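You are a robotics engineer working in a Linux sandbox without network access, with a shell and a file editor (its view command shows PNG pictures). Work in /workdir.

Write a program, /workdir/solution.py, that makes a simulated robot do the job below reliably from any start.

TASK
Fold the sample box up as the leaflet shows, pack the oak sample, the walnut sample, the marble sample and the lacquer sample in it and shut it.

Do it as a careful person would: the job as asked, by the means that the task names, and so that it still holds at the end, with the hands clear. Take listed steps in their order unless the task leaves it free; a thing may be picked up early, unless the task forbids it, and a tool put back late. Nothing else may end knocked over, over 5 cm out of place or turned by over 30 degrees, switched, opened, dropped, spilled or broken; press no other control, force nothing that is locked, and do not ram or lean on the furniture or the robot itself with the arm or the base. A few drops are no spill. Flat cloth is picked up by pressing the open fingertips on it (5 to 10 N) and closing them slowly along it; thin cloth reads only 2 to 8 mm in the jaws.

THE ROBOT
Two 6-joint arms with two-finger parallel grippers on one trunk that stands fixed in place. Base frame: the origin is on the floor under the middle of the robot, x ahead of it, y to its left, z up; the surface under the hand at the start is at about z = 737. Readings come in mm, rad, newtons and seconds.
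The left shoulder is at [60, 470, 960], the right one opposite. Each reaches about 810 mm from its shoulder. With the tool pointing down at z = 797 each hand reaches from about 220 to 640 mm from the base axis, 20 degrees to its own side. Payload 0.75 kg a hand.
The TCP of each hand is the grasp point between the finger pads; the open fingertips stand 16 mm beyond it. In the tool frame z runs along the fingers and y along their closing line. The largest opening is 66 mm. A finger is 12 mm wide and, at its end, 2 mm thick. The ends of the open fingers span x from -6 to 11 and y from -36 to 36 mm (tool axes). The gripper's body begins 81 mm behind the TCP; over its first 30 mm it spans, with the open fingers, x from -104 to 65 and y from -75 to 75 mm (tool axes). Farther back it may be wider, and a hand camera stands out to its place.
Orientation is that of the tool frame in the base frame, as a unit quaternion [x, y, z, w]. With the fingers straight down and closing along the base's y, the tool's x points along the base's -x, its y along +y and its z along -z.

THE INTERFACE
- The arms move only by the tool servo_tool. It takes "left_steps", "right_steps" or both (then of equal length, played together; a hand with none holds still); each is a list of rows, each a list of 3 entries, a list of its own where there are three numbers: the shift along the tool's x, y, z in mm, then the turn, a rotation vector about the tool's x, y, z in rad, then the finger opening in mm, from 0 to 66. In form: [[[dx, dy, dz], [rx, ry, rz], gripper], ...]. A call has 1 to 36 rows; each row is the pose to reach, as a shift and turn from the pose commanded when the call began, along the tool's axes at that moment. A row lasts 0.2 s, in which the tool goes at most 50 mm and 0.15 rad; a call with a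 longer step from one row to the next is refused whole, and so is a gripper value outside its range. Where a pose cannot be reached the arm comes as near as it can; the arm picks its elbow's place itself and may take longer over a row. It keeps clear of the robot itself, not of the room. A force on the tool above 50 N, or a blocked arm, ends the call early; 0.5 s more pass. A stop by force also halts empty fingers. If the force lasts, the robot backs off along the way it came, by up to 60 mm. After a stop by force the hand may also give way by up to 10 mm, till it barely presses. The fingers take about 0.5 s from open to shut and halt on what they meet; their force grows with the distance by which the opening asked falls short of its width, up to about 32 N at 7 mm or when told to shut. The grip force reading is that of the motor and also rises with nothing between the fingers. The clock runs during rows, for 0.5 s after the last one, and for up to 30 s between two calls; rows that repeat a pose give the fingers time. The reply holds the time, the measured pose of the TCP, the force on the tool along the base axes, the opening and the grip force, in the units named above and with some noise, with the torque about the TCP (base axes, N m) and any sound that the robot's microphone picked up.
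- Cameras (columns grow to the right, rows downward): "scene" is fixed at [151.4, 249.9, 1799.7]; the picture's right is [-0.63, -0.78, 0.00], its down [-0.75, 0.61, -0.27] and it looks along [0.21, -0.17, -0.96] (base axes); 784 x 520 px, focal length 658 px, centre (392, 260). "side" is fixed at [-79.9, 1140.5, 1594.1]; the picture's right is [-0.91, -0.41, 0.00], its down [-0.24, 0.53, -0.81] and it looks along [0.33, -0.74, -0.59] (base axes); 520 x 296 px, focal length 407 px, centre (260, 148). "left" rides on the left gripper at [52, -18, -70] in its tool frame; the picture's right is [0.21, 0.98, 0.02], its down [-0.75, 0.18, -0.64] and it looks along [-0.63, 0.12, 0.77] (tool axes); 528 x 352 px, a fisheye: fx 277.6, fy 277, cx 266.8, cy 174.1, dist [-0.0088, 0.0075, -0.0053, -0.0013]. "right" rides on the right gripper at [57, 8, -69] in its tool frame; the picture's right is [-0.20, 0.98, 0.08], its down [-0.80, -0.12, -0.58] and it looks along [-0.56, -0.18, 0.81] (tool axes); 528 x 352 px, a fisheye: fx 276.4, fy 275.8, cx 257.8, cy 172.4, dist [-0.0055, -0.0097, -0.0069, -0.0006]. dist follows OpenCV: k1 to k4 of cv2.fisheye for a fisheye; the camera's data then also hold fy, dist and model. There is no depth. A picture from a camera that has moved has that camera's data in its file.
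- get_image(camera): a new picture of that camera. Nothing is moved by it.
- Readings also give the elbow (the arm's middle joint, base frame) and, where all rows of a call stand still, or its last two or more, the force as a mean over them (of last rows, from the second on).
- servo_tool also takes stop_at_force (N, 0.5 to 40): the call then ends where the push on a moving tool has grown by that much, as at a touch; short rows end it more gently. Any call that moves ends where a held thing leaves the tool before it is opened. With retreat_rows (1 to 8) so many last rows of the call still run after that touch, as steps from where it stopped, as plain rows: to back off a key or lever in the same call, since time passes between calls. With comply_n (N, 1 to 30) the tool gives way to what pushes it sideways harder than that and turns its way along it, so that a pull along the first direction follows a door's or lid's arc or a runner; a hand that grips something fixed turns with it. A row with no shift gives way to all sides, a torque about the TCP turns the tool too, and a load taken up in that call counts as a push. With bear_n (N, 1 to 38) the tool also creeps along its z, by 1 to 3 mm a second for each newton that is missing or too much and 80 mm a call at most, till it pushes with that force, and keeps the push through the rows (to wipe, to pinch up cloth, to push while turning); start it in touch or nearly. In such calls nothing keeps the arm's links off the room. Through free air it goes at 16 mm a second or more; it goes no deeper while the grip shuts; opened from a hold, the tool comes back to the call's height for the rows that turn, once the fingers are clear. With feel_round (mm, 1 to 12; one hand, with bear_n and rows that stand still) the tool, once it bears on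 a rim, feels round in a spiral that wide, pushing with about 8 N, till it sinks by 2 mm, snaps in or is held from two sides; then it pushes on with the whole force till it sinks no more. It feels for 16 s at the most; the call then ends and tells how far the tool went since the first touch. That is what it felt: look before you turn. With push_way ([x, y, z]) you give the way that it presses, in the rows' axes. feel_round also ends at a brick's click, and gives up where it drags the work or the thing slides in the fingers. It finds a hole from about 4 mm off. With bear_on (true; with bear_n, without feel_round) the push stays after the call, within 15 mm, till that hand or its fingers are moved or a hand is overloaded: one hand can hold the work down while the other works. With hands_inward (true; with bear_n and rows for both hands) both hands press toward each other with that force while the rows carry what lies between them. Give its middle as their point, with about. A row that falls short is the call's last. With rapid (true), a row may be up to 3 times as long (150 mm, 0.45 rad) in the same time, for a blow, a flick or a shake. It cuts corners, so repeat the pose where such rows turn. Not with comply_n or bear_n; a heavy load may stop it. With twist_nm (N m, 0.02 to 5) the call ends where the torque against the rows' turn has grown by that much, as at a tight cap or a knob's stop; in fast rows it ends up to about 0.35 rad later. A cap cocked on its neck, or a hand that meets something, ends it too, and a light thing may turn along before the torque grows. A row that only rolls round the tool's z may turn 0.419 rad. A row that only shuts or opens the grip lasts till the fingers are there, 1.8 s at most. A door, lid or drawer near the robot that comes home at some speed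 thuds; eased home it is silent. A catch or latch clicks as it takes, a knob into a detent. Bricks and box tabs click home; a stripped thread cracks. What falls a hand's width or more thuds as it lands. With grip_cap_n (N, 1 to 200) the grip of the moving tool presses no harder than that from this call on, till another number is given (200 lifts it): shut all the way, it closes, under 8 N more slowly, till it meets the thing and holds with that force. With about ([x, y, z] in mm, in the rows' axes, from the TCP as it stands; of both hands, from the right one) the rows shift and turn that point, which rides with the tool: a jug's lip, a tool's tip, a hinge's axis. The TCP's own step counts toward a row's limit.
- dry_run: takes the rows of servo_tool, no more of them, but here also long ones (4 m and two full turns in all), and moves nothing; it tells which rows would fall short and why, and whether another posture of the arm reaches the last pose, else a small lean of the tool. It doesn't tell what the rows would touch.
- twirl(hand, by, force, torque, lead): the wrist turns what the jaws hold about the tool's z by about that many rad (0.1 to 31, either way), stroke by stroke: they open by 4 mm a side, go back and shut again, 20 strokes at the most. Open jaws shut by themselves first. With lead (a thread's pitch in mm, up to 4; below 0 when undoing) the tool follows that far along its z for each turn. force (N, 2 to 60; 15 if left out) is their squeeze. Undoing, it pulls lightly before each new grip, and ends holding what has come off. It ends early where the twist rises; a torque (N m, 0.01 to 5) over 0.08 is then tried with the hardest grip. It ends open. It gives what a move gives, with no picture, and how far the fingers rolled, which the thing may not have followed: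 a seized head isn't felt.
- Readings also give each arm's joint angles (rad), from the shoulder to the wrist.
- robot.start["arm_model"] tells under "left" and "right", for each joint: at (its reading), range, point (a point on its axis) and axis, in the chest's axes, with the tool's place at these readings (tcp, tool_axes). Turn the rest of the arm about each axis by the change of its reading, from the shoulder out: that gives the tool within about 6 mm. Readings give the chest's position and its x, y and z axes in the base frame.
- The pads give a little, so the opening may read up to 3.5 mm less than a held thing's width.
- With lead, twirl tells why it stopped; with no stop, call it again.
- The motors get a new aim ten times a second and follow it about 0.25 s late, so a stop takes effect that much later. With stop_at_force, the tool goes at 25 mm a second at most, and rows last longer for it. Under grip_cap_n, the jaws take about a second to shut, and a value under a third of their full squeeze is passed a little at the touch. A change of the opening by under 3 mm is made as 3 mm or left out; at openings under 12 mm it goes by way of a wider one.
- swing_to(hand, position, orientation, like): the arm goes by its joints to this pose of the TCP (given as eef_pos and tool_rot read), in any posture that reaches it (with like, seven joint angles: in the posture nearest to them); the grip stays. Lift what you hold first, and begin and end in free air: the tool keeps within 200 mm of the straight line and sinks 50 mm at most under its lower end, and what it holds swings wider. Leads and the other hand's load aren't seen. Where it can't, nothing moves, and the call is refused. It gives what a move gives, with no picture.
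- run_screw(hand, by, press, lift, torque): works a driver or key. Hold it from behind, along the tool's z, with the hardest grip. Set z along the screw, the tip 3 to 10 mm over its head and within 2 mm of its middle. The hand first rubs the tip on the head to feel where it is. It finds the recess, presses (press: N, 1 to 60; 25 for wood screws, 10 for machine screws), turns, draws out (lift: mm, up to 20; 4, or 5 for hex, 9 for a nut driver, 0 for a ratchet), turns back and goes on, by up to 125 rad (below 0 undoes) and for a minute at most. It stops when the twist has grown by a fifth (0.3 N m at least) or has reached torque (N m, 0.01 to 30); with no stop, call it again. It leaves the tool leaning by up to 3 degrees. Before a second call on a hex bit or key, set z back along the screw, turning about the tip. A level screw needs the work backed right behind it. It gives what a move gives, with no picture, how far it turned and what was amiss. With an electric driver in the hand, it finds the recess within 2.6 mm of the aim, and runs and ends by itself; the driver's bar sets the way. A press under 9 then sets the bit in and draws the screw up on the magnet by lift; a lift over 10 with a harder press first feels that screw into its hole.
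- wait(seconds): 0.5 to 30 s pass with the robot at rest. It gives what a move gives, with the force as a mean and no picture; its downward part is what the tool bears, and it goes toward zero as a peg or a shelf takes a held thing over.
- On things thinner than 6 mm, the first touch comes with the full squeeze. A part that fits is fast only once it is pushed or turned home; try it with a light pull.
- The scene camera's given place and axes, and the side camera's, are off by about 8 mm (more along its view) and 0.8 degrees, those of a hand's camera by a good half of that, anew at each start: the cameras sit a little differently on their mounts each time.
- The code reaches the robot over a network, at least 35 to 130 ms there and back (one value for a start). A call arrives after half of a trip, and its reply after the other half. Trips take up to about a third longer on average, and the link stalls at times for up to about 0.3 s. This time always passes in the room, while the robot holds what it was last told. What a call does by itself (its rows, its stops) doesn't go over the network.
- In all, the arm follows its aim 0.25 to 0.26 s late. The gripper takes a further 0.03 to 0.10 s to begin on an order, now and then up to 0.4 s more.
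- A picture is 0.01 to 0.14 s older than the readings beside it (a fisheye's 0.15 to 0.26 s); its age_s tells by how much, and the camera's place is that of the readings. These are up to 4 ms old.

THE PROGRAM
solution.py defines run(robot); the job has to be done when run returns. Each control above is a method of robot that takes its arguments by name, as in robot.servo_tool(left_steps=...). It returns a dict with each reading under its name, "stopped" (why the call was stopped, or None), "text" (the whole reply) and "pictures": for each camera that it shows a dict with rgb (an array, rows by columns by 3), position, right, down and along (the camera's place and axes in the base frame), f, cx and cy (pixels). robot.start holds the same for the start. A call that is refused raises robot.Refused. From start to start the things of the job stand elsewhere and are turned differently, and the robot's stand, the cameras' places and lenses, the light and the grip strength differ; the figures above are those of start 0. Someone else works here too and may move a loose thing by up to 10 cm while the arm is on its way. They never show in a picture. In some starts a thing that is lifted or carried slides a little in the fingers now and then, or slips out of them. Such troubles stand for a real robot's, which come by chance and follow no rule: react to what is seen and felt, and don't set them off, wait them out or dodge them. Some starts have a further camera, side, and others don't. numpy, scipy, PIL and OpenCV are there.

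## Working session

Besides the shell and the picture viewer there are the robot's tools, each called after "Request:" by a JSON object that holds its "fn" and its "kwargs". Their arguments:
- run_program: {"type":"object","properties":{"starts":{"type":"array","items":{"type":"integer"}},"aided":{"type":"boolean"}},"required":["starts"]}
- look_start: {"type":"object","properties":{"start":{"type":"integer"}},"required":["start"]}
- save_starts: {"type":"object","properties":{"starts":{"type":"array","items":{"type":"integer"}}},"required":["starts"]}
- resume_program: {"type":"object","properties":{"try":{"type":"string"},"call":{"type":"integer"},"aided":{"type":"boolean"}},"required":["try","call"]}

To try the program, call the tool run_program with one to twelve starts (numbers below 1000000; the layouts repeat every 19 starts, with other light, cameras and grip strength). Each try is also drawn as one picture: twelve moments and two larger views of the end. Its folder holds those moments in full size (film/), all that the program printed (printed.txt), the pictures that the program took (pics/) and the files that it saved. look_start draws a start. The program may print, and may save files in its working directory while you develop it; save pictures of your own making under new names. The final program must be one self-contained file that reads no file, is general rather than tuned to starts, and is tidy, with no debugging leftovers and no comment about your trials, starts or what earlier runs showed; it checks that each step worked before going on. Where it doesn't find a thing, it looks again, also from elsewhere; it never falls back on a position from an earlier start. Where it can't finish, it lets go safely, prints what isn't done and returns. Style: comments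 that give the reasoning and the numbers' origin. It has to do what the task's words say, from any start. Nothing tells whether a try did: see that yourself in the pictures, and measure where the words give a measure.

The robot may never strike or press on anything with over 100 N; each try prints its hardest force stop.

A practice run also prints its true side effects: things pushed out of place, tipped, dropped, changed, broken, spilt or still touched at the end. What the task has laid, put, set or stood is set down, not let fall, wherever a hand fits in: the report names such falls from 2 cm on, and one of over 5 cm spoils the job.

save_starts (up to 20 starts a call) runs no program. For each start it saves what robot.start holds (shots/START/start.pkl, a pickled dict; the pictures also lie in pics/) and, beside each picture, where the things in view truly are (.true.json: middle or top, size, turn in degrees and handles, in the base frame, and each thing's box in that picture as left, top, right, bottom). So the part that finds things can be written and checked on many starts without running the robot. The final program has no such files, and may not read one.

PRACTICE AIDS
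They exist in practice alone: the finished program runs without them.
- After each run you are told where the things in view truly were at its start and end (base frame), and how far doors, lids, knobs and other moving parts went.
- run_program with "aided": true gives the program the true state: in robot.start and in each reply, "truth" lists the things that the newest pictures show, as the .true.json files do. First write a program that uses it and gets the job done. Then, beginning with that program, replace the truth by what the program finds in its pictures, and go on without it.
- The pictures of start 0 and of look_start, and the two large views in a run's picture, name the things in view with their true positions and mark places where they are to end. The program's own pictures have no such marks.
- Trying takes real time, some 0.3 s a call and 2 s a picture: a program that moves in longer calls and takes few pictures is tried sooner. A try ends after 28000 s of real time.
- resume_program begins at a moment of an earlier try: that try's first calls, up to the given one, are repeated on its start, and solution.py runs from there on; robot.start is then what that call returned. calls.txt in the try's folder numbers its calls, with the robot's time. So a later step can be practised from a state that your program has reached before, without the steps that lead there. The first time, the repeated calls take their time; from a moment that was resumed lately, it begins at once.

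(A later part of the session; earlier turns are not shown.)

Request:
{"fn": "run_program", "kwargs": {"starts": [0,1,2,3], "aided": true}}

```text
start 0: the program ran to its end; ended at 1031 s after 469 calls; force stops 1, the hardest at 50 N; side effects: none; picture: runs/081_start0/film.png
truly, at the start (base frame, mm): sample box middle [489.0, 228.0, 738.0], turned 12.0 degrees; oak sample middle [308.0, -141.0, 746.0], turned -9.0 degrees; sample box inside top [489.0, 229.0, 740.0], turned 12.0 degrees; walnut sample middle [508.0, -53.0, 746.0], turned 55.0 degrees; marble sample middle [348.0, -17.0, 746.0], turned -122.0 degrees; lacquer sample middle [447.0, -187.0, 746.0], turned -153.0 degrees; sample box left front ear middle [400.0, 93.0, 738.0], turned to -0.0 degrees (shut 90.0, open 0.0); sample box left side middle [376.0, 203.0, 738.0], turned to 0.0 degrees (shut 90.0, open 0.0); sample box inner wall middle [523.0, 66.0, 738.0], turned to 0.0 degrees (shut 90.0, open 0.0); sample box wall top middle [518.0, 93.0, 738.0], turned to -0.0 degrees (shut 90.0, open 0.0); sample box front wall middle [512.0, 119.0, 738.0], turned to -0.0 degrees (shut 90.0, open 0.0); sample box left back ear middle [353.0, 311.0, 738.0], turned to 0.0 degrees (shut 90.0, open 0.0); sample box back wall middle [466.0, 336.0, 738.0], turned to -0.0 degrees (shut 90.0, open 0.0)
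truly, at the end (base frame, mm): sample box middle [383.0, -35.0, 738.0], turned -1.0 degrees; oak sample middle [595.0, -299.0, 746.0], turned -73.0 degrees; sample box inside top [383.0, -33.0, 740.0], turned -1.0 degrees; walnut sample middle [624.0, 510.0, 746.0], turned 93.0 degrees; marble sample middle [579.0, -209.0, 746.0], turned -64.0 degrees; lacquer sample middle [505.0, -269.0, 746.0], turned -67.0 degrees; sample box lid flap middle [390.0, 283.0, 738.0], turned to -0.0 degrees (shut 90.0, open 0.0); sample box left lid wing middle [283.0, 187.0, 738.0], turned to 0.0 degrees (shut 90.0, open 0.0); sample box inner wall middle [379.0, -200.0, 739.0], turned to 0.1 degrees (shut 90.0, open 0.0); sample box lid middle [388.0, 182.0, 738.0], turned to 0.0 degrees (shut 90.0, open 0.0); sample box wall top middle [380.0, -173.0, 738.0], turned to 0.4 degrees (shut 90.0, open 0.0); sample box left front ear middle [314.0, -119.0, 767.0], turned to 85.0 degrees (shut 90.0, open 0.0); sample box front wall middle [380.0, -145.0, 738.0], turned to -0.0 degrees (shut 90.0, open 0.0); sample box right front ear middle [448.0, -121.0, 767.0], turned to 86.6 degrees (shut 90.0, open 0.0); sample box right lid wing middle [494.0, 182.0, 738.0], turned to 0.0 degrees (shut 90.0, open 0.0); sample box left back ear middle [316.0, 49.0, 767.0], turned to 92.1 degrees (shut 90.0, open 0.0)
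truly, parts that move: sample box left front ear turns from 90 (shut) to 0 (open) degrees: -0 at the start, -4 to 142.7 on the way, 85 at the end; sample box left side turns from 90 (shut) to 0 (open) degrees: 0 at the start, 0 to 134.8 on the way, 79.6 at the end; sample box inner wall turns from 90 (shut) to 0 (open) degrees: 0 at the start, 0 to 0.1 on the way, 0.1 at the end; sample box wall top turns from 90 (shut) to 0 (open) degrees: -0 at the start, -0 to 0.4 on the way, 0.4 at the end; sample box front wall turns from 90 (shut) to 0 (open) degrees: -0 at the start, -0 to 0.1 on the way, -0 at the end; sample box left back ear turns from 90 (shut) to 0 (open) degrees: 0 at the start, -1.1 to 154.1 on the way, 92.1 at the end; sample box back wall turns from 90 (shut) to 0 (open) degrees: -0 at the start, -0 to 0.1 on the way, 0 at the end; sample box left lid wing turns from 90 (shut) to 0 (open) degrees: 0 at the start, 0 to 0 on the way, 0 at the end
Could not fold and lock the front wall: the inner wall did not come up.

start 1: the program ran to its end; ended at 444 s after 223 calls; force stops 0; side effects: none; picture: runs/081_start1/film.png
truly, at the start (base frame, mm): sample box middle [373.0, 129.0, 738.0], turned -12.0 degrees; oak sample middle [449.0, -283.0, 745.0], turned 145.0 degrees; sample box inside top [373.0, 130.0, 740.0], turned -12.0 degrees; walnut sample middle [561.0, -149.0, 745.0], turned -105.0 degrees; marble sample middle [254.0, -151.0, 745.0], turned -112.0 degrees; lacquer sample middle [224.0, -258.0, 745.0], turned 69.0 degrees; sample box left front ear middle [237.0, 42.0, 738.0], turned to -0.0 degrees (shut 90.0, open 0.0); sample box front wall middle [350.0, 20.0, 738.0], turned to -0.0 degrees (shut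 90.0, open 0.0); sample box left side middle [260.0, 152.0, 738.0], turned to 0.0 degrees (shut 90.0, open 0.0); sample box wall top middle [345.0, -7.0, 738.0], turned to -0.0 degrees (shut 90.0, open 0.0); sample box inner wall middle [339.0, -33.0, 738.0], turned to 0.0 degrees (shut 90.0, open 0.0); sample box right front ear middle [463.0, -5.0, 738.0], turned to -0.0 degrees (shut 90.0, open 0.0); sample box left back ear middle [282.0, 260.0, 738.0], turned to 0.0 degrees (shut 90.0, open 0.0); sample box back wall middle [395.0, 237.0, 738.0], turned to -0.0 degrees (shut 90.0, open 0.0); sample box right side middle [486.0, 105.0, 738.0], turned to 0.0 degrees (shut 90.0, open 0.0); sample box right back ear middle [508.0, 213.0, 738.0], turned to 0.0 degrees (shut 90.0, open 0.0)
truly, at the end (base frame, mm): sample box middle [414.0, 67.0, 738.0], turned -2.0 degrees; oak sample middle [488.0, -304.0, 745.0], turned 111.0 degrees; sample box inside top [414.0, 68.0, 740.0], turned -2.0 degrees; walnut sample middle [560.0, -233.0, 745.0], turned -65.0 degrees; marble sample middle [289.0, -342.0, 745.0], turned -61.0 degrees; lacquer sample middle [224.0, -258.0, 745.0], turned 69.0 degrees; sample box left lid wing middle [316.0, 290.0, 738.0], turned to 0.0 degrees (shut 90.0, open 0.0); sample box lid flap middle [425.0, 384.0, 738.0], turned to 0.0 degrees (shut 90.0, open 0.0); sample box lid middle [421.0, 283.0, 738.0], turned to 0.0 degrees (shut 90.0, open 0.0); sample box left back ear middle [302.0, 181.0, 740.0], turned to 0.0 degrees (shut 90.0, open 0.0); sample box back wall middle [418.0, 177.0, 738.0], turned to -0.0 degrees (shut 90.0, open 0.0); sample box right lid wing middle [527.0, 282.0, 738.0], turned to 0.0 degrees (shut 90.0,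 open 0.0); sample box left side middle [298.0, 71.0, 740.0], turned to 3.3 degrees (shut 90.0, open 0.0); sample box inner wall middle [408.0, -98.0, 738.0], turned to -0.0 degrees (shut 90.0, open 0.0); sample box right back ear middle [533.0, 173.0, 738.0], turned to 0.0 degrees (shut 90.0, open 0.0); sample box wall top middle [409.0, -71.0, 738.0], turned to 0.0 degrees (shut 90.0, open 0.0)
truly, parts that move: sample box left front ear turns from 90 (shut) to 0 (open) degrees: -0 at the start, -0 to -0 on the way, 0 at the end; sample box front wall turns from 90 (shut) to 0 (open) degrees: -0 at the start, -0 to -0 on the way, 0 at the end; sample box left side turns from 90 (shut) to 0 (open) degrees: 0 at the start, 0 to 3.3 on the way, 3.3 at the end; sample box wall top turns from 90 (shut) to 0 (open) degrees: -0 at the start, -0 to -0 on the way, 0 at the end; sample box inner wall turns from 90 (shut) to 0 (open) degrees: 0 at the start, 0 to 0 on the way, -0 at the end; sample box right front ear turns from 90 (shut) to 0 (open) degrees: -0 at the start, -0 to -0 on the way, 0 at the end; sample box left back ear turns from 90 (shut) to 0 (open) degrees: 0 at the start, 0 to 0.2 on the way, 0 at the end; sample box back wall turns from 90 (shut) to 0 (open) degrees: -0 at the start, -0 to -0 on the way, -0 at the end
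Could not fold the left side: the left side did not come up.

start 2: the program ran to its end; ended at 1017 s after 442 calls; force stops 1, the hardest at 51 N; side effects: none; picture: runs/081_start2/film.png
truly, at the start (base frame, mm): sample box middle [481.0, 190.0, 733.0], turned 13.0 degrees; oak sample middle [457.0, -168.0, 740.0], turned -19.0 degrees; sample box inside top [480.0, 191.0, 734.0], turned 13.0 degrees; walnut sample middle [305.0, -159.0, 740.0], turned 94.0 degrees; marble sample middle [531.0, -239.0, 740.0], turned -91.0 degrees; lacquer sample middle [364.0, -62.0, 740.0], turned -152.0 degrees; sample box left side middle [368.0, 165.0, 733.0], turned to 0.0 degrees (shut 90.0, open 0.0); sample box left front ear middle [392.0, 55.0, 733.0], turned to -0.0 degrees (shut 90.0, open 0.0); sample box left back ear middle [344.0, 272.0, 733.0], turned to 0.0 degrees (shut 90.0, open 0.0); sample box front wall middle [505.0, 82.0, 733.0], turned to -0.0 degrees (shut 90.0, open 0.0); sample box wall top middle [511.0, 55.0, 733.0], turned to -0.0 degrees (shut 90.0, open 0.0); sample box inner wall middle [517.0, 29.0, 733.0], turned to 0.0 degrees (shut 90.0, open 0.0); sample box back wall middle [457.0, 298.0, 733.0], turned to -0.0 degrees (shut 90.0, open 0.0); sample box left lid wing middle [330.0, 381.0, 733.0], turned to 0.0 degrees (shut 90.0, open 0.0); sample box right side middle [594.0, 215.0, 733.0], turned to 0.0 degrees (shut 90.0, open 0.0); sample box right front ear middle [618.0, 105.0, 733.0], turned to -0.0 degrees (shut 90.0, open 0.0)
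truly, at the end (base frame, mm): sample box middle [399.0, -34.0, 733.0], turned 1.0 degrees; oak sample middle [490.0, -323.0, 740.0], turned -70.0 degrees; sample box inside top [399.0, -32.0, 735.0], turned 1.0 degrees; walnut sample middle [272.0, -281.0, 740.0], turned 131.0 degrees; marble sample middle [531.0, -239.0, 740.0], turned -91.0 degrees; lacquer sample middle [589.0, -321.0, 740.0], turned -74.0 degrees; sample box lid flap middle [392.0, 283.0, 733.0], turned to -0.0 degrees (shut 90.0, open 0.0); sample box left lid wing middle [289.0, 183.0, 733.0], turned to 0.0 degrees (shut 90.0, open 0.0); sample box inner wall middle [402.0, -199.0, 733.0], turned to -0.0 degrees (shut 90.0, open 0.0); sample box lid middle [394.0, 182.0, 733.0], turned to 0.0 degrees (shut 90.0, open 0.0); sample box wall top middle [401.0, -172.0, 733.0], turned to 0.3 degrees (shut 90.0, open 0.0); sample box left front ear middle [333.0, -120.0, 762.0], turned to 86.6 degrees (shut 90.0, open 0.0); sample box front wall middle [401.0, -145.0, 733.0], turned to -0.0 degrees (shut 90.0, open 0.0); sample box right lid wing middle [500.0, 188.0, 733.0], turned to 0.0 degrees (shut 90.0, open 0.0); sample box right front ear middle [467.0, -117.0, 762.0], turned to 86.9 degrees (shut 90.0, open 0.0); sample box left back ear middle [327.0, 47.0, 762.0], turned to 92.9 degrees (shut 90.0, open 0.0)
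truly, parts that move: sample box left side turns from 90 (shut) to 0 (open) degrees: 0 at the start, 0 to 132.3 on the way, 78.3 at the end; sample box left front ear turns from 90 (shut) to 0 (open) degrees: -0 at the start, -0.2 to 145.1 on the way, 86.6 at the end; sample box left back ear turns from 90 (shut) to 0 (open) degrees: 0 at the start, 0 to 155.5 on the way, 92.9 at the end; sample box front wall turns from 90 (shut) to 0 (open) degrees: -0 at the start, -0 to 0.3 on the way, -0 at the end; sample box wall top turns from 90 (shut) to 0 (open) degrees: -0 at the start, -0 to 0.3 on the way, 0.3 at the end; sample box inner wall turns from 90 (shut) to 0 (open) degrees: 0 at the start, 0 to 0 on the way, -0 at the end; sample box back wall turns from 90 (shut) to 0 (open) degrees: -0 at the start, -0 to -0 on the way, -0 at the end; sample box left lid wing turns from 90 (shut) to 0 (open) degrees: 0 at the start, 0 to 0 on the way, 0 at the end
Could not fold and lock the front wall: the inner wall did not come up.

start 3: the program ran to its end; ended at 669 s after 312 calls; force stops 0; side effects: none; picture: runs/081_start3/film.png
truly, at the start (base frame, mm): sample box middle [424.0, 181.0, 735.0], turned 3.0 degrees; oak sample middle [276.0, -15.0, 743.0], turned 98.0 degrees; sample box inside top [424.0, 183.0, 736.0], turned 3.0 degrees; walnut sample middle [410.0, -159.0, 743.0], turned -80.0 degrees; marble sample middle [541.0, -130.0, 743.0], turned 77.0 degrees; lacquer sample middle [433.0, -62.0, 743.0], turned 95.0 degrees; sample box inner wall middle [433.0, 16.0, 735.0], turned to 0.0 degrees (shut 90.0, open 0.0); sample box left front ear middle [315.0, 62.0, 735.0], turned to -0.0 degrees (shut 90.0, open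 0.0); sample box wall top middle [432.0, 43.0, 735.0], turned to -0.0 degrees (shut 90.0, open 0.0); sample box left side middle [309.0, 174.0, 735.0], turned to 0.0 degrees (shut 90.0, open 0.0); sample box front wall middle [430.0, 70.0, 735.0], turned to -0.0 degrees (shut 90.0, open 0.0); sample box left back ear middle [303.0, 284.0, 735.0], turned to 0.0 degrees (shut 90.0, open 0.0); sample box back wall middle [418.0, 291.0, 735.0], turned to -0.0 degrees (shut 90.0, open 0.0); sample box right side middle [540.0, 187.0, 735.0], turned to 0.0 degrees (shut 90.0, open 0.0); sample box left lid wing middle [306.0, 394.0, 735.0], turned to 0.0 degrees (shut 90.0, open 0.0); sample box right back ear middle [533.0, 297.0, 735.0], turned to 0.0 degrees (shut 90.0, open 0.0)
truly, at the end (base frame, mm): sample box middle [406.0, 68.0, 735.0], turned -3.0 degrees; oak sample middle [457.0, -386.0, 743.0], turned 102.0 degrees; sample box inside top [406.0, 69.0, 736.0], turned -3.0 degrees; walnut sample middle [509.0, -275.0, 743.0], turned -66.0 degrees; marble sample middle [581.0, -215.0, 743.0], turned 117.0 degrees; lacquer sample middle [288.0, -294.0, 743.0], turned 127.0 degrees; sample box left lid wing middle [312.0, 292.0, 735.0], turned to -0.0 degrees (shut 90.0, open 0.0); sample box lid flap middle [422.0, 384.0, 735.0], turned to 0.0 degrees (shut 90.0, open 0.0); sample box lid middle [417.0, 284.0, 735.0], turned to -0.0 degrees (shut 90.0, open 0.0); sample box left back ear middle [314.0, 183.0, 758.0], turned to 0.0 degrees (shut 90.0, open 0.0); sample box back wall middle [412.0, 178.0, 735.0], turned to 0.0 degrees (shut 90.0, open 0.0); sample box right lid wing middle [523.0, 281.0, 735.0], turned to 0.0 degrees (shut 90.0, open 0.0);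 sample box right back ear middle [508.0, 173.0, 758.0], turned to -0.6 degrees (shut 90.0, open 0.0); sample box left side middle [309.0, 72.0, 758.0], turned to 75.4 degrees (shut 90.0, open 0.0); sample box inner wall middle [398.0, -97.0, 735.0], turned to -0.0 degrees (shut 90.0, open 0.0); sample box left front ear middle [303.0, -40.0, 758.0], turned to -1.0 degrees (shut 90.0, open 0.0)
truly, parts that move: sample box inner wall turns from 90 (shut) to 0 (open) degrees: 0 at the start, 0 to 0 on the way, -0 at the end; sample box left front ear turns from 90 (shut) to 0 (open) degrees: -0 at the start, -1 to -0 on the way, -1 at the end; sample box wall top turns from 90 (shut) to 0 (open) degrees: -0 at the start, -0 to -0 on the way, -0 at the end; sample box left side turns from 90 (shut) to 0 (open) degrees: 0 at the start, 0 to 127.8 on the way, 75.4 at the end; sample box front wall turns from 90 (shut) to 0 (open) degrees: -0 at the start, -0 to 0.1 on the way, 0 at the end; sample box left back ear turns from 90 (shut) to 0 (open) degrees: 0 at the start, 0 to 0 on the way, 0 at the end; sample box back wall turns from 90 (shut) to 0 (open) degrees: -0 at the start, -0 to -0 on the way, 0 at the end; sample box right side turns from 90 (shut) to 0 (open) degrees: 0 at the start, 0 to 134.5 on the way, 79.8 at the end
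Could not fold the right back ear: the right back ear stands at 183 degrees.
```

```bash
cd /workdir; python3 dev/sum.py 81
```

```text
## 081_start0 last step 9 pushes 5 maxerr 6 
  [1]#80 the walnut sample was not gripped 
  [2]#199 the left side did not come up 
  [2]#219 the left side did not come up 
  [2]#236 the left arm was stopped:  at 50 N  [2]#264 share 0.64 [2]#272 share 0.58 LS134 RS135 [3]#329 share 0.63 RBE154 LBE154 RFE146 LFE143 [8]#451 share 0.63 
  [9]#468 the inner wall did not come up
## 081_start1 last step 2 pushes 2 maxerr 5 [2]#159 share 0.58 
  [2]#159 the left side did not come up 
  [2]#182 the left side did not come up 
  [2]#201 the left side did not come up 
  [2]#222 the left side did not come up
## 081_start2 last step 9 pushes 5 maxerr 4 
  [2]#179 the left side did not come up LS132 
  [3]#242 the right side did not come up RS136 LBE156 
  [7]#367 the left arm was stopped:  at 51 N  RFE146 LFE145 
  [9]#441 the inner wall did not come up
## 081_start3 last step 4 pushes 4 maxerr 5 
  [2]#175 the left side did not come up LS128 RS134 
  [4]#265 the right back ear stands at 182 degrees 
  [4]#272 the right back ear stands at 182 degrees 
  [4]#311 the right back ear stands at 183 degrees
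```

```bash
cd /workdir && python3 dev/sum.py 81 2>&1 | head -120
```

```text
## 081_start0 last step 9 pushes 5 maxerr 6 
  [1]#80 the walnut sample was not gripped 
  [2]#199 the left side did not come up 
  [2]#219 the left side did not come up 
  [2]#236 the left arm was stopped:  at 50 N  [2]#264 share 0.64 [2]#272 share 0.58 LS134 RS135 [3]#329 share 0.63 RBE154 LBE154 RFE146 LFE143 [8]#451 share 0.63 
  [9]#468 the inner wall did not come up
## 081_start1 last step 2 pushes 2 maxerr 5 [2]#159 share 0.58 
  [2]#159 the left side did not come up 
  [2]#182 the left side did not come up 
  [2]#201 the left side did not come up 
  [2]#222 the left side did not come up
## 081_start2 last step 9 pushes 5 maxerr 4 
  [2]#179 the left side did not come up LS132 
  [3]#242 the right side did not come up RS136 LBE156 
  [7]#367 the left arm was stopped:  at 51 N  RFE146 LFE145 
  [9]#441 the inner wall did not come up
## 081_start3 last step 4 pushes 4 maxerr 5 
  [2]#175 the left side did not come up LS128 RS134 
  [4]#265 the right back ear stands at 182 degrees 
  [4]#272 the right back ear stands at 182 degrees 
  [4]#311 the right back ear stands at 183 degrees
```

```bash
cd /workdir && cat src/e_fold.py
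```

```text
# ---------------------------------------------------------------- folding

# A crease bends elastically by 14 degrees and yields beyond. Held for some seconds,
# it comes to rest at 0.6 of the farthest angle that it was bent to.
KEPT, SET_TIME = 0.6, 14
LEANS = (0, 10, -10, 20, -20, 30, -30)


def check(bench, panel, low, high):
    if not low <= bench.blank.angle[panel] <= high:
        raise Setback(f"the {panel} stands at {bench.blank.angle[panel]:.0f} degrees")


def overbend(bench, panel, rest):
    """How far to bend a crease for it to rest at an angle; farther if it fell short before."""
    short = rest - bench.blank.angle[panel]
    return (rest + (min(short, 8) if short < 25 else 0)) / KEPT


def pry(bench, arm, panel, length, places):
    """Raise a flat panel's edge, `length` beyond its crease, so that a finger gets under it.

    One fingertip presses on the card short of the crease and the other draws the edge
    toward it; then the hand tips over with the edge.
    """
    blank, rig = bench.blank, bench.rig
    _, outward, crease, _ = PANELS[panel]
    if blank.height(panel) > 14:
        return

    def at(z, tilt, width, along, lean, flip):
        point = level(outward) * (crease + length + 5 - OPEN) + level(outward + 90) * along
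        return blank.touch(point + UP * z, outward, lean, tilt, flip, width, -1)

    def make(*option):
        return [at(*pose, *option) for pose in ((18, -7, OPEN), (8, -7, OPEN), (2, 12, 60), (2, 27, 59),
                                                (2, 42, 57), (2, 30, 62), (8, 5, OPEN))]

    def outer_tip_z():
        return arm.pose.p[2] + way.option[2] * arm.pose.R[2, 1] * arm.width / 2

    way = bench.alone(f"lift the {panel}", rig.ways(
        arm, make, product(places, LEANS, FLIPS),
        lambda along, lean, flip: 0.05 * abs(along) + 0.6 * abs(lean), sample_balls(bench.samples.values())))
    bench.reach(way, UP * 60)
    bench.expect({panel: 25})
    # The outer tip feels for the table. The tilt then keeps it just above, while the jaws
    # shut in steps till they stall on the edge. 10 N hold that by friction and do not crush it.
    arm.push = -18 * UP
    rig.move(arm, way.poses[1:2], dwell=1)
    hover, tilt, width = outer_tip_z() + 0.7, -2, OPEN
    for step in (0, 0, 3.1, 3.1, 3.1, 3.1):
        if arm.width < width + 1.8:
            width -= step
            rig.move(arm, [at(CARD, tilt, width, *way.option)], turn=0.04, dwell=2, grip_cap_n=10)
            DEV.state(bench, f"shut {width:.0f} tilt {tilt:.1f} h {outer_tip_z() - hover + 0.7:.1f}", arm)  # DEV
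            tilt -= np.degrees(np.clip(outer_tip_z() - hover, -1.5, 1.5) / OPEN)
    rig.move(arm, [opened(pose, max(arm.width - 9, 50)) for pose in way.poses[2:5]], turn=0.13)
    DEV.state(bench, "tipped", arm)  # DEV
    rig.wait(5)
    arm.push = -5 * UP
    rig.move(arm, way.poses[5:], grip_cap_n=200)
    bench.leave(arm, UP * 45)
    bench.look(arm, level(outward)[1] * crease)
    if blank.height(panel) <= 14:
        raise Setback(f"the {panel} did not come up")


def fold_side(bench, side):
    """Leaflet, step 2: a finger pushes a side wall up and over."""
    blank, rig, arm = bench.blank, bench.rig, bench.rig.left
    _, outward, crease, _ = PANELS[side]
    pry(bench, arm, side, 48, (0, 30, -30, 60, -60))
    start = max(blank.angle[side] - 20, 7)
    over = np.linspace(92, 138, 5)  # from about 130 on, its ears wedge on the flat walls

    def make(y, lean, first_tilt, flip):
        def at(angle, r, tilt, less=(0, 0)):
            out, z = r * cos_sin(angle) + CARD / 2 * cos_sin(angle - 90) + (crease, CARD / 2) - less
            return blank.touch(level(outward) * out + (0, y, z), outward, lean, tilt, flip, 60, 1)

        # Up to upright the edge rides on the pad, 11 mm above its tip; then the tip pushes.
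        return [at(start, 53, first_tilt),
                *[at(max(angle, start + 10), 48, first_tilt, (4, 11)) for angle in (19, 35, 50, 65, 80)],
                *[at(angle, 37, 0) for angle in over]]

    if blank.angle[side] < 73:
        ways = rig.ways(arm, make, product((25, 45, 65), LEANS, (-8, 0), FLIPS),
                        lambda y, lean, tilt, flip: 0.1 * y + 0.15 * abs(lean) + tilt, sample_balls(bench.samples.values()))
        way = bench.held(f"fold the {side}", ways, [(-40, 2), (-60, 2), (-105, 2)], [0])
        bench.reach(way, UP * 60)
        bench.expect({side: 79, **{ear: blank.angle[ear] for ear in PANELS if PANELS[ear].parent == side}})
        inward = -level(outward + blank.yaw)
        arm.push = 2 * inward
        rig.move(arm, way.poses[1:7], step=5)
        arm.push = 3 * inward - 4 * UP
        rig.move(arm, way.poses[7:], step=5)
        rig.insist(arm, tipped(outward + blank.yaw, -over[-1])[:, 2])
        DEV.state(bench, "over", arm)  # DEV
        rig.wait(SET_TIME)
        arm.push = np.zeros(3)
        rig.move(arm, way.poses[-2:5:-1] + [shifted(way.poses[6], -18 * inward)], step=8, touching=True)
        bench.leave(arm, UP * 35)
        bench.look(arm, 0)
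    check(bench, side, 73, 100)


def fold_ear(bench, ear):
    """Leaflet, step 3: jaws that do not quite grip turn an ear in about its crease."""
    blank, rig = bench.blank, bench.rig
    side = PANELS[ear].parent
    back = PANELS[ear].outward > 0
    # A back ear that is short of square jams the back wall; the front wall pushes its own in.
    arm, rest, least = (rig.left, 93, 87) if back else (rig.right, 86, 76)
    edge = (level(PANELS[side].outward) * 137.5 + level(PANELS[ear].outward) * 118)[:2]
    over = overbend(bench, ear, rest)

    def make(lean, flip):
        def at(angle, lead, width, side_at=blank.angle[side]):
            def pinch(angles):
                return blank.folded(angles).pinch(ear, edge, PANELS[side].outward, 0, flip, width)

            top = pinch({ear: angle, side: side_at}).p
            R = tipped(bearing(arm.shoulder - top), lean) @ pinch({ear: angle + lead, side: 90}).R
            return Pose(top + 13 * R[:, 2], R, width)

        # The side is first pulled out a little, or the ear would catch on the flat wall's edge.
        # Last it is drawn upright, as friction then keeps it 5 degrees steeper.
        start = blank.angle[ear]
        first = [at(angle, lead, 9, 73) for angle, lead in ((-3, 0), (0, 18), (25, 18)) if start < 20]
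        return [at(start, 0, 36), at(start, 0, 9), *first,
                *[at(angle, 18, 9) for angle in np.linspace(max(start, 40), over, 7)],
                at(135, 18, 9, 90), at(115, 12, 9, 90), at(108, 5, 16, 88), at(100, 0, 28, 85)]

    if blank.angle[ear] < least:
        ways = rig.ways(arm, make, product((0, 8, 15, 22, 30), FLIPS), lambda lean, flip: 0.7 * lean)
        spots = [(-40, 2), (-60, 2), (-105, 2)] if back else [(40, 2), (65, 2), (110, 2), (150, 2)]
        way = bench.held(f"fold the {ear}", ways, spots, [edge[1]])
        bench.reach(way, UP * 40)
        bench.expect({ear: rest})
        rig.move(arm, way.poses[1:2], dwell=3, grip_cap_n=200)
        rig.move(arm, way.poses[2:-4], step=6, touching=True)
        rig.insist(arm)
        DEV.state(bench, "over", arm)  # DEV
        rig.wait(SET_TIME)
        rig.move(arm, way.poses[-4:], step=8, dwell=2, touching=True)
        bench.leave(arm, UP * 40)
        bench.look(arm, edge[1] * 0.7)
    check(bench, ear, least, 110)


def front_strip(wall, curl, along, off):
    """Point in the box frame, `along` the inner wall and `off` its outer face.

    `wall` is the front wall's angle and `curl` the sum of the two creases at its top,
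    of which the outer one takes about a third.
    """
    top = curl / 3
    out, z = (48.1 * cos_sin(wall) + 6.9 * cos_sin(wall + top) + along * cos_sin(wall + curl)
              + off * cos_sin(wall + curl - 90))
    return vec(0, -86.5 - out, CARD / 2 + z)


def straddle(blank, rear, front, lean, flip):
    """The pose with one fingertip on each of two points in the box's middle plane."""
    tilt = bearing((front - rear)[1:] * [-1, 1])
    return blank.touch(rear, -90, lean, tilt, flip, norm(front - rear), -1)


def fold_front(bench):
    """Leaflet, steps 4 and 5: raise the front wall, roll it over the ears and lock it.

    The back of one finger pushes the strip up and over. Then the other finger backs
    the wall, and the jaws close the inner wall on it.
    """
    blank, rig, arm = bench.blank, bench.rig, bench.rig.right
    creases = ("front wall", "wall top", "inner wall")
    if blank.angle["wall top"] > 70:  # it has clicked home already
        return
    pry(bench, arm, "inner wall", 46.5, (0,))

    def make(lean, flip):
        # The strip may start half folded. The fingertip leads it once it slopes by less than
        # 36 degrees, and keeps the wall short of upright, or that would wedge between the sides.
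        wall_now, curl_now = blank.angle["front wall"], max(sum(map(blank.angle.get, creases[1:])), 20)
        path = [(0, curl_now - 12, 54, -40, 0), (0, curl_now - 5, 37, -40, 0)] + [
            (wall, max(curl, curl_now), 37, tilt, width) for wall, curl, tilt, width in (
                (15, 22, -40, 20), (30, 22, -38, 50), (45, 22, -36, 62), (60, 25, -36, 62),
                (75, 30, -36, 62), (87, 45, -36, 62), (86, 70, -36, 62), (84, 95, -36, 62))]
        rising = [blank.touch(front_strip(max(wall, wall_now), curl, along, 3), -90, lean, tilt, flip, width, -1)
                  for wall, curl, along, tilt, width in path]
        if curl_now > 95:  # a push on the inner wall would only curl it more: push the wall itself
            rising = [blank.touch(front_strip(wall, 0, -27, 1.5), -90, lean, -40, flip, OPEN, 1)
                      for wall in np.linspace(wall_now - 10, 80, len(path))]
        closing = [straddle(blank, front_strip(89 - short, max(curl, curl_now), 37, 1.5) + (0, -1, 3),
                            vec(0, -88 - short, 19.5), lean, flip)
                   for curl, short in ((105, 7), (120, 7), (135, 7), (150, 6), (165, 4), (180, 2))]
        return rising + closing + [rocked(closing[-1], 20)]

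    def rocked(pose, angle):
        return swung(opened(pose, 0), blank.to_base((0, -88, 49)), tipped(blank.yaw + 90, angle))

    ways = rig.ways(arm, make, product(LEANS, FLIPS), lambda lean, flip: 0.6 * abs(lean),
                    sample_balls(bench.samples.values()))
    # The holder has let go by the time of the last four poses.
    ways = [way._replace(balls=way.balls[:len(way.balls) * 13 // 17]) for way in ways]
    way = bench.held("fold the front wall", ways, [(40, 2), (65, 2), (110, 2)], [-110])
    DEV.mark(bench, 9, "front")  # DEV
    bench.reach(way, -55 * way.poses[0].R[:, 2])
    bench.expect(dict(zip(creases, (54, 25, 70))))
    rig.clicks = 0
    rig.move(arm, way.poses[1:8], step=6, touching=True, grip_cap_n=200)
    DEV.state(bench, "up", arm)  # DEV
    # The ears are in the way till they have been pressed down. The jaws must wait for that,
    # or the fingertip would slide up to the crease, where it has no leverage.
    arm.push = -6 * UP
    for pose in way.poses[8:-1]:
        if pose is way.poses[-5]:
            bench.rest(bench.holder)
        for part in between(arm.goal, [pose], 6, 0.1):
            rig.move(arm, [part])
            arm.push = -UP * np.interp(arm.pose.p[2] - part.p[2], [0, 6, 14], [3, 7, 22])
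        DEV.state(bench, "curl", arm)  # DEV
    rig.move(arm, [opened(arm.goal, 0)], dwell=3)
    DEV.state(bench, "pinch", arm)  # DEV
    # Rocking the shut jaws inward drags the inner wall down till its tabs click into their
    # slots. Rocking back, they slip and get a tighter hold.
    pinched, arm.push = arm.pose, -14 * UP
    for back, forth in ((0, 14), (-6, 18), (-4, 18), (-6, 24), (-4, 18)):
        locked = rig.clicks > 1
        if 5 < pinched.width < 21:
            rig.move(arm, [rocked(pinched, back), rocked(pinched, forth)], turn=0.05, dwell=3)
            DEV.state(bench, f"rock {forth}", arm)  # DEV
        if locked:  # the stroke after the click takes the tabs fully home
            break
    arm.push = np.zeros(3)
    if rig.clicks:
        blank.angle.update({panel: 89.5 for panel in PANELS if "side" in panel or "front" in panel})
        blank.angle.update({"wall top": 79, "inner wall": 100})
        bench.unsure = []
        rig.move(arm, [opened(arm.goal, 30), opened(pinched, 30)], dwell=2, touching=True)
    else:
        rig.move(arm, way.poses[-2:8:-1], step=6, touching=True)
    bench.leave(arm, UP * 65)
    bench.look(arm, -60)
    if not rig.clicks:
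        raise Setback("the front wall's tabs did not click home")
    check(bench, "front wall", 80, 100)


def lid_slope(blank):
    """The lid's angle with the table: 0 when flat, 180 when shut."""
    return blank.angle["back wall"] + blank.angle["lid"]


def lid_point(blank, along, panel="lid"):
    """The point of the box frame on the outside of lid or flap, `along` from its crease."""
    R, shift = blank.frames()[panel]
    return blank.to_box(R @ vec(0, PANELS[panel].crease + along, 0) + shift)


def look_at_lid(blank):
    return lid_point(blank, 110)[1:]


BOX_HOLDS = [(0, 2), (-25, 2), WALL_TOP]


def raise_back_wall(bench):
    """Leaflet, step 6: lift the lid by its flap; the back wall's crease, being farthest, yields.

    The right hand holds the front wall. It first tips the box by that, which lifts the
    flap far enough off the table for the left jaws to get round it.
    """
    blank, rig, arm, holder = bench.blank, bench.rig, bench.rig.left, bench.rig.right

    def hold(lean, flip):
        pose = blank.touch(vec(0, -83.3, 20), -90, lean, 0, flip, 30)
        return [pose, swung(opened(pose, 0), blank.to_base((0, -88, 0)), tipped(blank.yaw - 90, 6.5))]

    def make(lean, flip):
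        def at(wall, lid, slope, width=7):
            angles = {"back wall": wall, "lid": lid, "flap": slope - wall - lid}
            return blank.folded(angles).pinch("flap", (0, 316), 90, lean, flip, width)

        # The hand clears the table at 45 degrees and stays within reach up to 75.
        start = max(blank.angle["back wall"], 0) + 5
        first = shifted(at(start, 0, 45, 60), -9 * UP)
        return [shifted(first, level(blank.yaw + 90) * 55), first,
                *[at(start + (90 - start) * part, 6 * part, 45 + 30 * part) for part in np.linspace(0, 1, 10)],
                at(72, 3, 66), at(56, 2, 56), at(42, 2, 48), at(42, 2, 48, 50)]

    if blank.angle["back wall"] < 28:
        options = list(product((0, 15, -15, 30, -30), FLIPS))
        grip = bench.alone("hold the front wall", rig.ways(holder, hold, options, lambda lean, flip: abs(lean)))
        bench.reach(grip, UP * 50)
        way = rig.best(rig.ways(arm, make, options, lambda lean, flip: 0.3 * abs(lean)), "raise the back wall")
        bench.reach(way, UP * 40)
        bench.expect({"back wall": 38, "lid": 3, "flap": 3})
        rig.move(holder, [opened(holder.goal, 0)], dwell=3, touching=True, grip_cap_n=200)
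        rig.move(holder, grip.poses[1:], turn=0.03, dwell=2)
        DEV.state(bench, "tipped", holder)  # DEV
        rig.move(arm, way.poses[1:2], step=8, dwell=1)
        DEV.state(bench, "round", arm)  # DEV
        rig.move(arm, way.poses[2:3], step=2, dwell=3, touching=True, grip_cap_n=200)
        DEV.state(bench, "grip", arm)  # DEV
        holder.push = -8 * UP
        rig.move(holder, [opened(grip.poses[0], 0)], turn=0.03)
        rig.move(arm, way.poses[3:-4], step=12, touching=True)
        DEV.state(bench, "over", arm)  # DEV
        rig.wait(SET_TIME)
        rig.move(arm, way.poses[-4:], step=12, dwell=3, touching=True)
        bench.leave(arm, -45 * arm.goal.R[:, 2])
        holder.push = np.zeros(3)
        rig.move(holder, grip.poses[:1], dwell=2, touching=True)
        bench.leave(holder, UP * 50)
        bench.look(arm, *look_at_lid(blank))
    check(bench, "back wall", 28, 100)


def fold_in_jaws(bench, panel, point, rest, least, lid_to=None):
    """Leaflet, step 7: grip a wing or the flap of the raised lid and turn it with the hand.

    The lid would dodge a push, but not a twist. It may be led to the slope `lid_to`
    meanwhile, to keep the hand within reach.
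    """
    blank, rig, arm = bench.blank, bench.rig, bench.rig.left
    over = overbend(bench, panel, rest)

    def make(lean, flip):
        start, wall = blank.angle[panel], blank.angle["back wall"]
        low = wall if lid_to is None else min(wall, lid_to - blank.angle["lid"])

        def at(angle, wall, width=0):
            return blank.folded({panel: angle, "back wall": wall}).pinch(panel, point, 90, lean, flip, width)

        end = min(wall, low + 12)
        return [at(start, wall, 50),
                *[at(start + (over - start) * part, wall + (low - wall) * part) for part in np.linspace(0, 1, 9)],
                at((over + rest) / 2, low), at(rest, end), at(rest, end, 30)]

    if blank.angle[panel] < least:
        # A hand that leans away from a wing's crease has more room between wing and lid.
        ways = rig.ways(arm, make, product(range(-27, 28, 9), FLIPS),
                        lambda lean, flip: 0.8 * abs(lean + 18 * np.sign(point[0])))
        way = bench.held(f"fold the {panel}", ways, BOX_HOLDS, look_at_lid(blank))
        bench.reach(way, -(360 - point[1]) * way.poses[0].R[:, 2])
        bench.expect({**{name: blank.angle[name] for name in ("back wall", "lid", "flap")}, panel: rest})
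        rig.move(arm, way.poses[1:2], dwell=4, touching=True, grip_cap_n=200)
        DEV.state(bench, "grip", arm)  # DEV
        rig.move(arm, way.poses[2:-3], step=8, touching=True)
        DEV.state(bench, "over", arm)  # DEV
        rig.wait(SET_TIME)
        rig.move(arm, way.poses[-3:], step=8, dwell=3, touching=True)
        bench.leave(arm, -(360 - point[1]) * arm.goal.R[:, 2])
        bench.look(arm, *look_at_lid(blank))
    check(bench, panel, least, 100)


def lid_at(blank, slope, flap=None):
    """The box with its lid at a slope; the back wall gives way first, up to upright."""
    wall = min(slope - max(blank.angle["lid"], 6), 90)
    return blank.folded({"back wall": wall, "lid": slope - wall, "flap": flap or blank.angle["flap"]})


AJAR = 150  # the lid's slope at which the wings are in and the flap is well above the wall


def shut_lid(bench):
    """Leaflet, step 8: bring the lid over, tuck the flap in and press the lid flush."""
    blank, rig = bench.blank, bench.rig
    if lid_slope(blank) < 168:
        swing_lid_over(bench)
        DEV.mark(bench, len(STEPS) - 1, "swung")  # DEV
        tuck_flap(bench)
    else:
        press_lid(bench)
    bench.look(rig.right, -40, 50)
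    if not 177 < lid_slope(blank) < 186:
        raise Setback("the lid is not flush")


def swing_lid_over(bench):
    """Two left fingertips push the lid over from behind, and keep it ajar."""
    blank, rig, arm = bench.blank, bench.rig, bench.rig.left

    def make(last_lean, flip):
        return [blank.touch(lid_point(lid_at(blank, slope), 95), 0, np.interp(slope, [40, AJAR], [62, last_lean]), 0, flip)
                for slope in np.linspace(min(lid_slope(blank), AJAR) - 10, AJAR, 12)]

    swept = np.vstack([lid_at(blank, slope).balls() for slope in (120, 135, AJAR)])
    swept = swept[swept[:, 2] > blank.place[2] + 80]
    ways = [way._replace(balls=np.vstack([way.balls, swept]))
            for way in rig.ways(arm, make, product((48, 58), FLIPS))]
    way = bench.held("swing the lid over", ways, [WALL_TOP], look_at_lid(blank))
    bench.reach(way, -70 * way.poses[0].R[:, 2])
    bench.expect({"back wall": 88, "lid": AJAR - 90})
    rig.move(arm, way.poses[1:], step=10, touching=True)
    DEV.state(bench, "over", arm)  # DEV
    bench.leave(bench.holder, -50 * bench.holder.goal.R[:, 2])
    bench.release()
    bench.look(rig.right, -70, 70)


def tuck_flap(bench):
    """One right fingertip takes the lid over, the other bends the flap in behind the front wall.

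    The flap has to be past 96 degrees to get in. It then springs back against the wall,
    which holds the lid shut.
    """
    blank, rig, arm, stop = bench.blank, bench.rig, bench.rig.right, bench.rig.left

    def make(lean, flip):
        def on_lid(slope):
            return blank.touch(lid_point(lid_at(blank, slope), 140), -90, lean, -18, flip, OPEN, -1)

        def on_both(slope, flap):
            box = lid_at(blank, slope, flap)
            return straddle(blank, lid_point(box, 140), lid_point(box, 23, "flap"), lean, flip)

        return [on_lid(AJAR - 7), on_lid(158),
                on_both(158, 70), on_both(158, 95), on_both(158, 118), on_both(165, 118), on_both(171, 112),
                *pressing(blank, lean, flip)]

    def behind(lean, flip):
        return [blank.touch(vec(0, y, z), 0, lean, 0, flip) for y, z in ((112, 6), (97, 3), (97, 0))]

    way = rig.best(rig.ways(arm, make, product(LEANS, FLIPS), lambda lean, flip: 0.4 * abs(lean)), "tuck the flap in")
    backing = rig.best(rig.ways(stop, behind, product((45, 55), FLIPS), lambda lean, flip: 0.1 * lean), "back the box")
    bench.reach(way, -30 * way.poses[0].R[:, 2])
    bench.expect({"back wall": 90, "lid": 68})
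    rig.move(arm, way.poses[1:2], step=6, touching=True, grip_cap_n=200)
    DEV.state(bench, "low", arm)  # DEV
    # The tuck pushes the box backward, so the left fingertips go and stand behind it.
    bench.leave(stop, -70 * stop.goal.R[:, 2])
    bench.reach(backing, -70 * backing.poses[0].R[:, 2])
    rig.move(stop, backing.poses[1:2], step=5, touching=True)
    stop.push = -12 * UP
    rig.move(stop, backing.poses[2:])
    DEV.state(bench, "stop", stop)  # DEV
    arm.push = 5 * level(blank.yaw + 90) - 2 * UP
    rig.move(arm, way.poses[2:5], step=4, dwell=2)
    rig.insist(arm)
    DEV.state(bench, "bent", arm)  # DEV
    rig.move(arm, way.poses[5:7], step=4)
    DEV.state(bench, "in", arm)  # DEV
    press_flush(bench, way)
    bench.leave(stop, -70 * stop.goal.R[:, 2])
    bench.rest(stop)


def pressing(blank, lean, flip):
    """One fingertip on the lid and one on the front wall, since the lid has no stop of its own."""
    return [straddle(blank, vec(0, -53, lid), vec(0, -83, wall), lean, flip) for lid, wall in ((64, 56), (51, 51))]


def press_lid(bench):
    """Press down a lid that has crept up with its flap still in."""
    way = bench.alone("press the lid", bench.rig.ways(
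        bench.rig.right, lambda lean, flip: pressing(bench.blank, lean, flip), product(LEANS, FLIPS),
        lambda lean, flip: 0.4 * abs(lean)))
    bench.rig.travel(way.arm, shifted(way.poses[0], UP * 45), way.q, bench.things())
    press_flush(bench, way)


def press_flush(bench, way):
    rig, arm = bench.rig, way.arm
    arm.push = -6 * UP
    rig.move(arm, way.poses[-2:], step=4)
    rig.insist(arm, UP)
    DEV.state(bench, "flush", arm)  # DEV
    rig.wait(SET_TIME)
    bench.blank.angle["flap"] = 90
    bench.expect({"back wall": 90, "lid": 90})
    bench.leave(arm, UP * 50)
```

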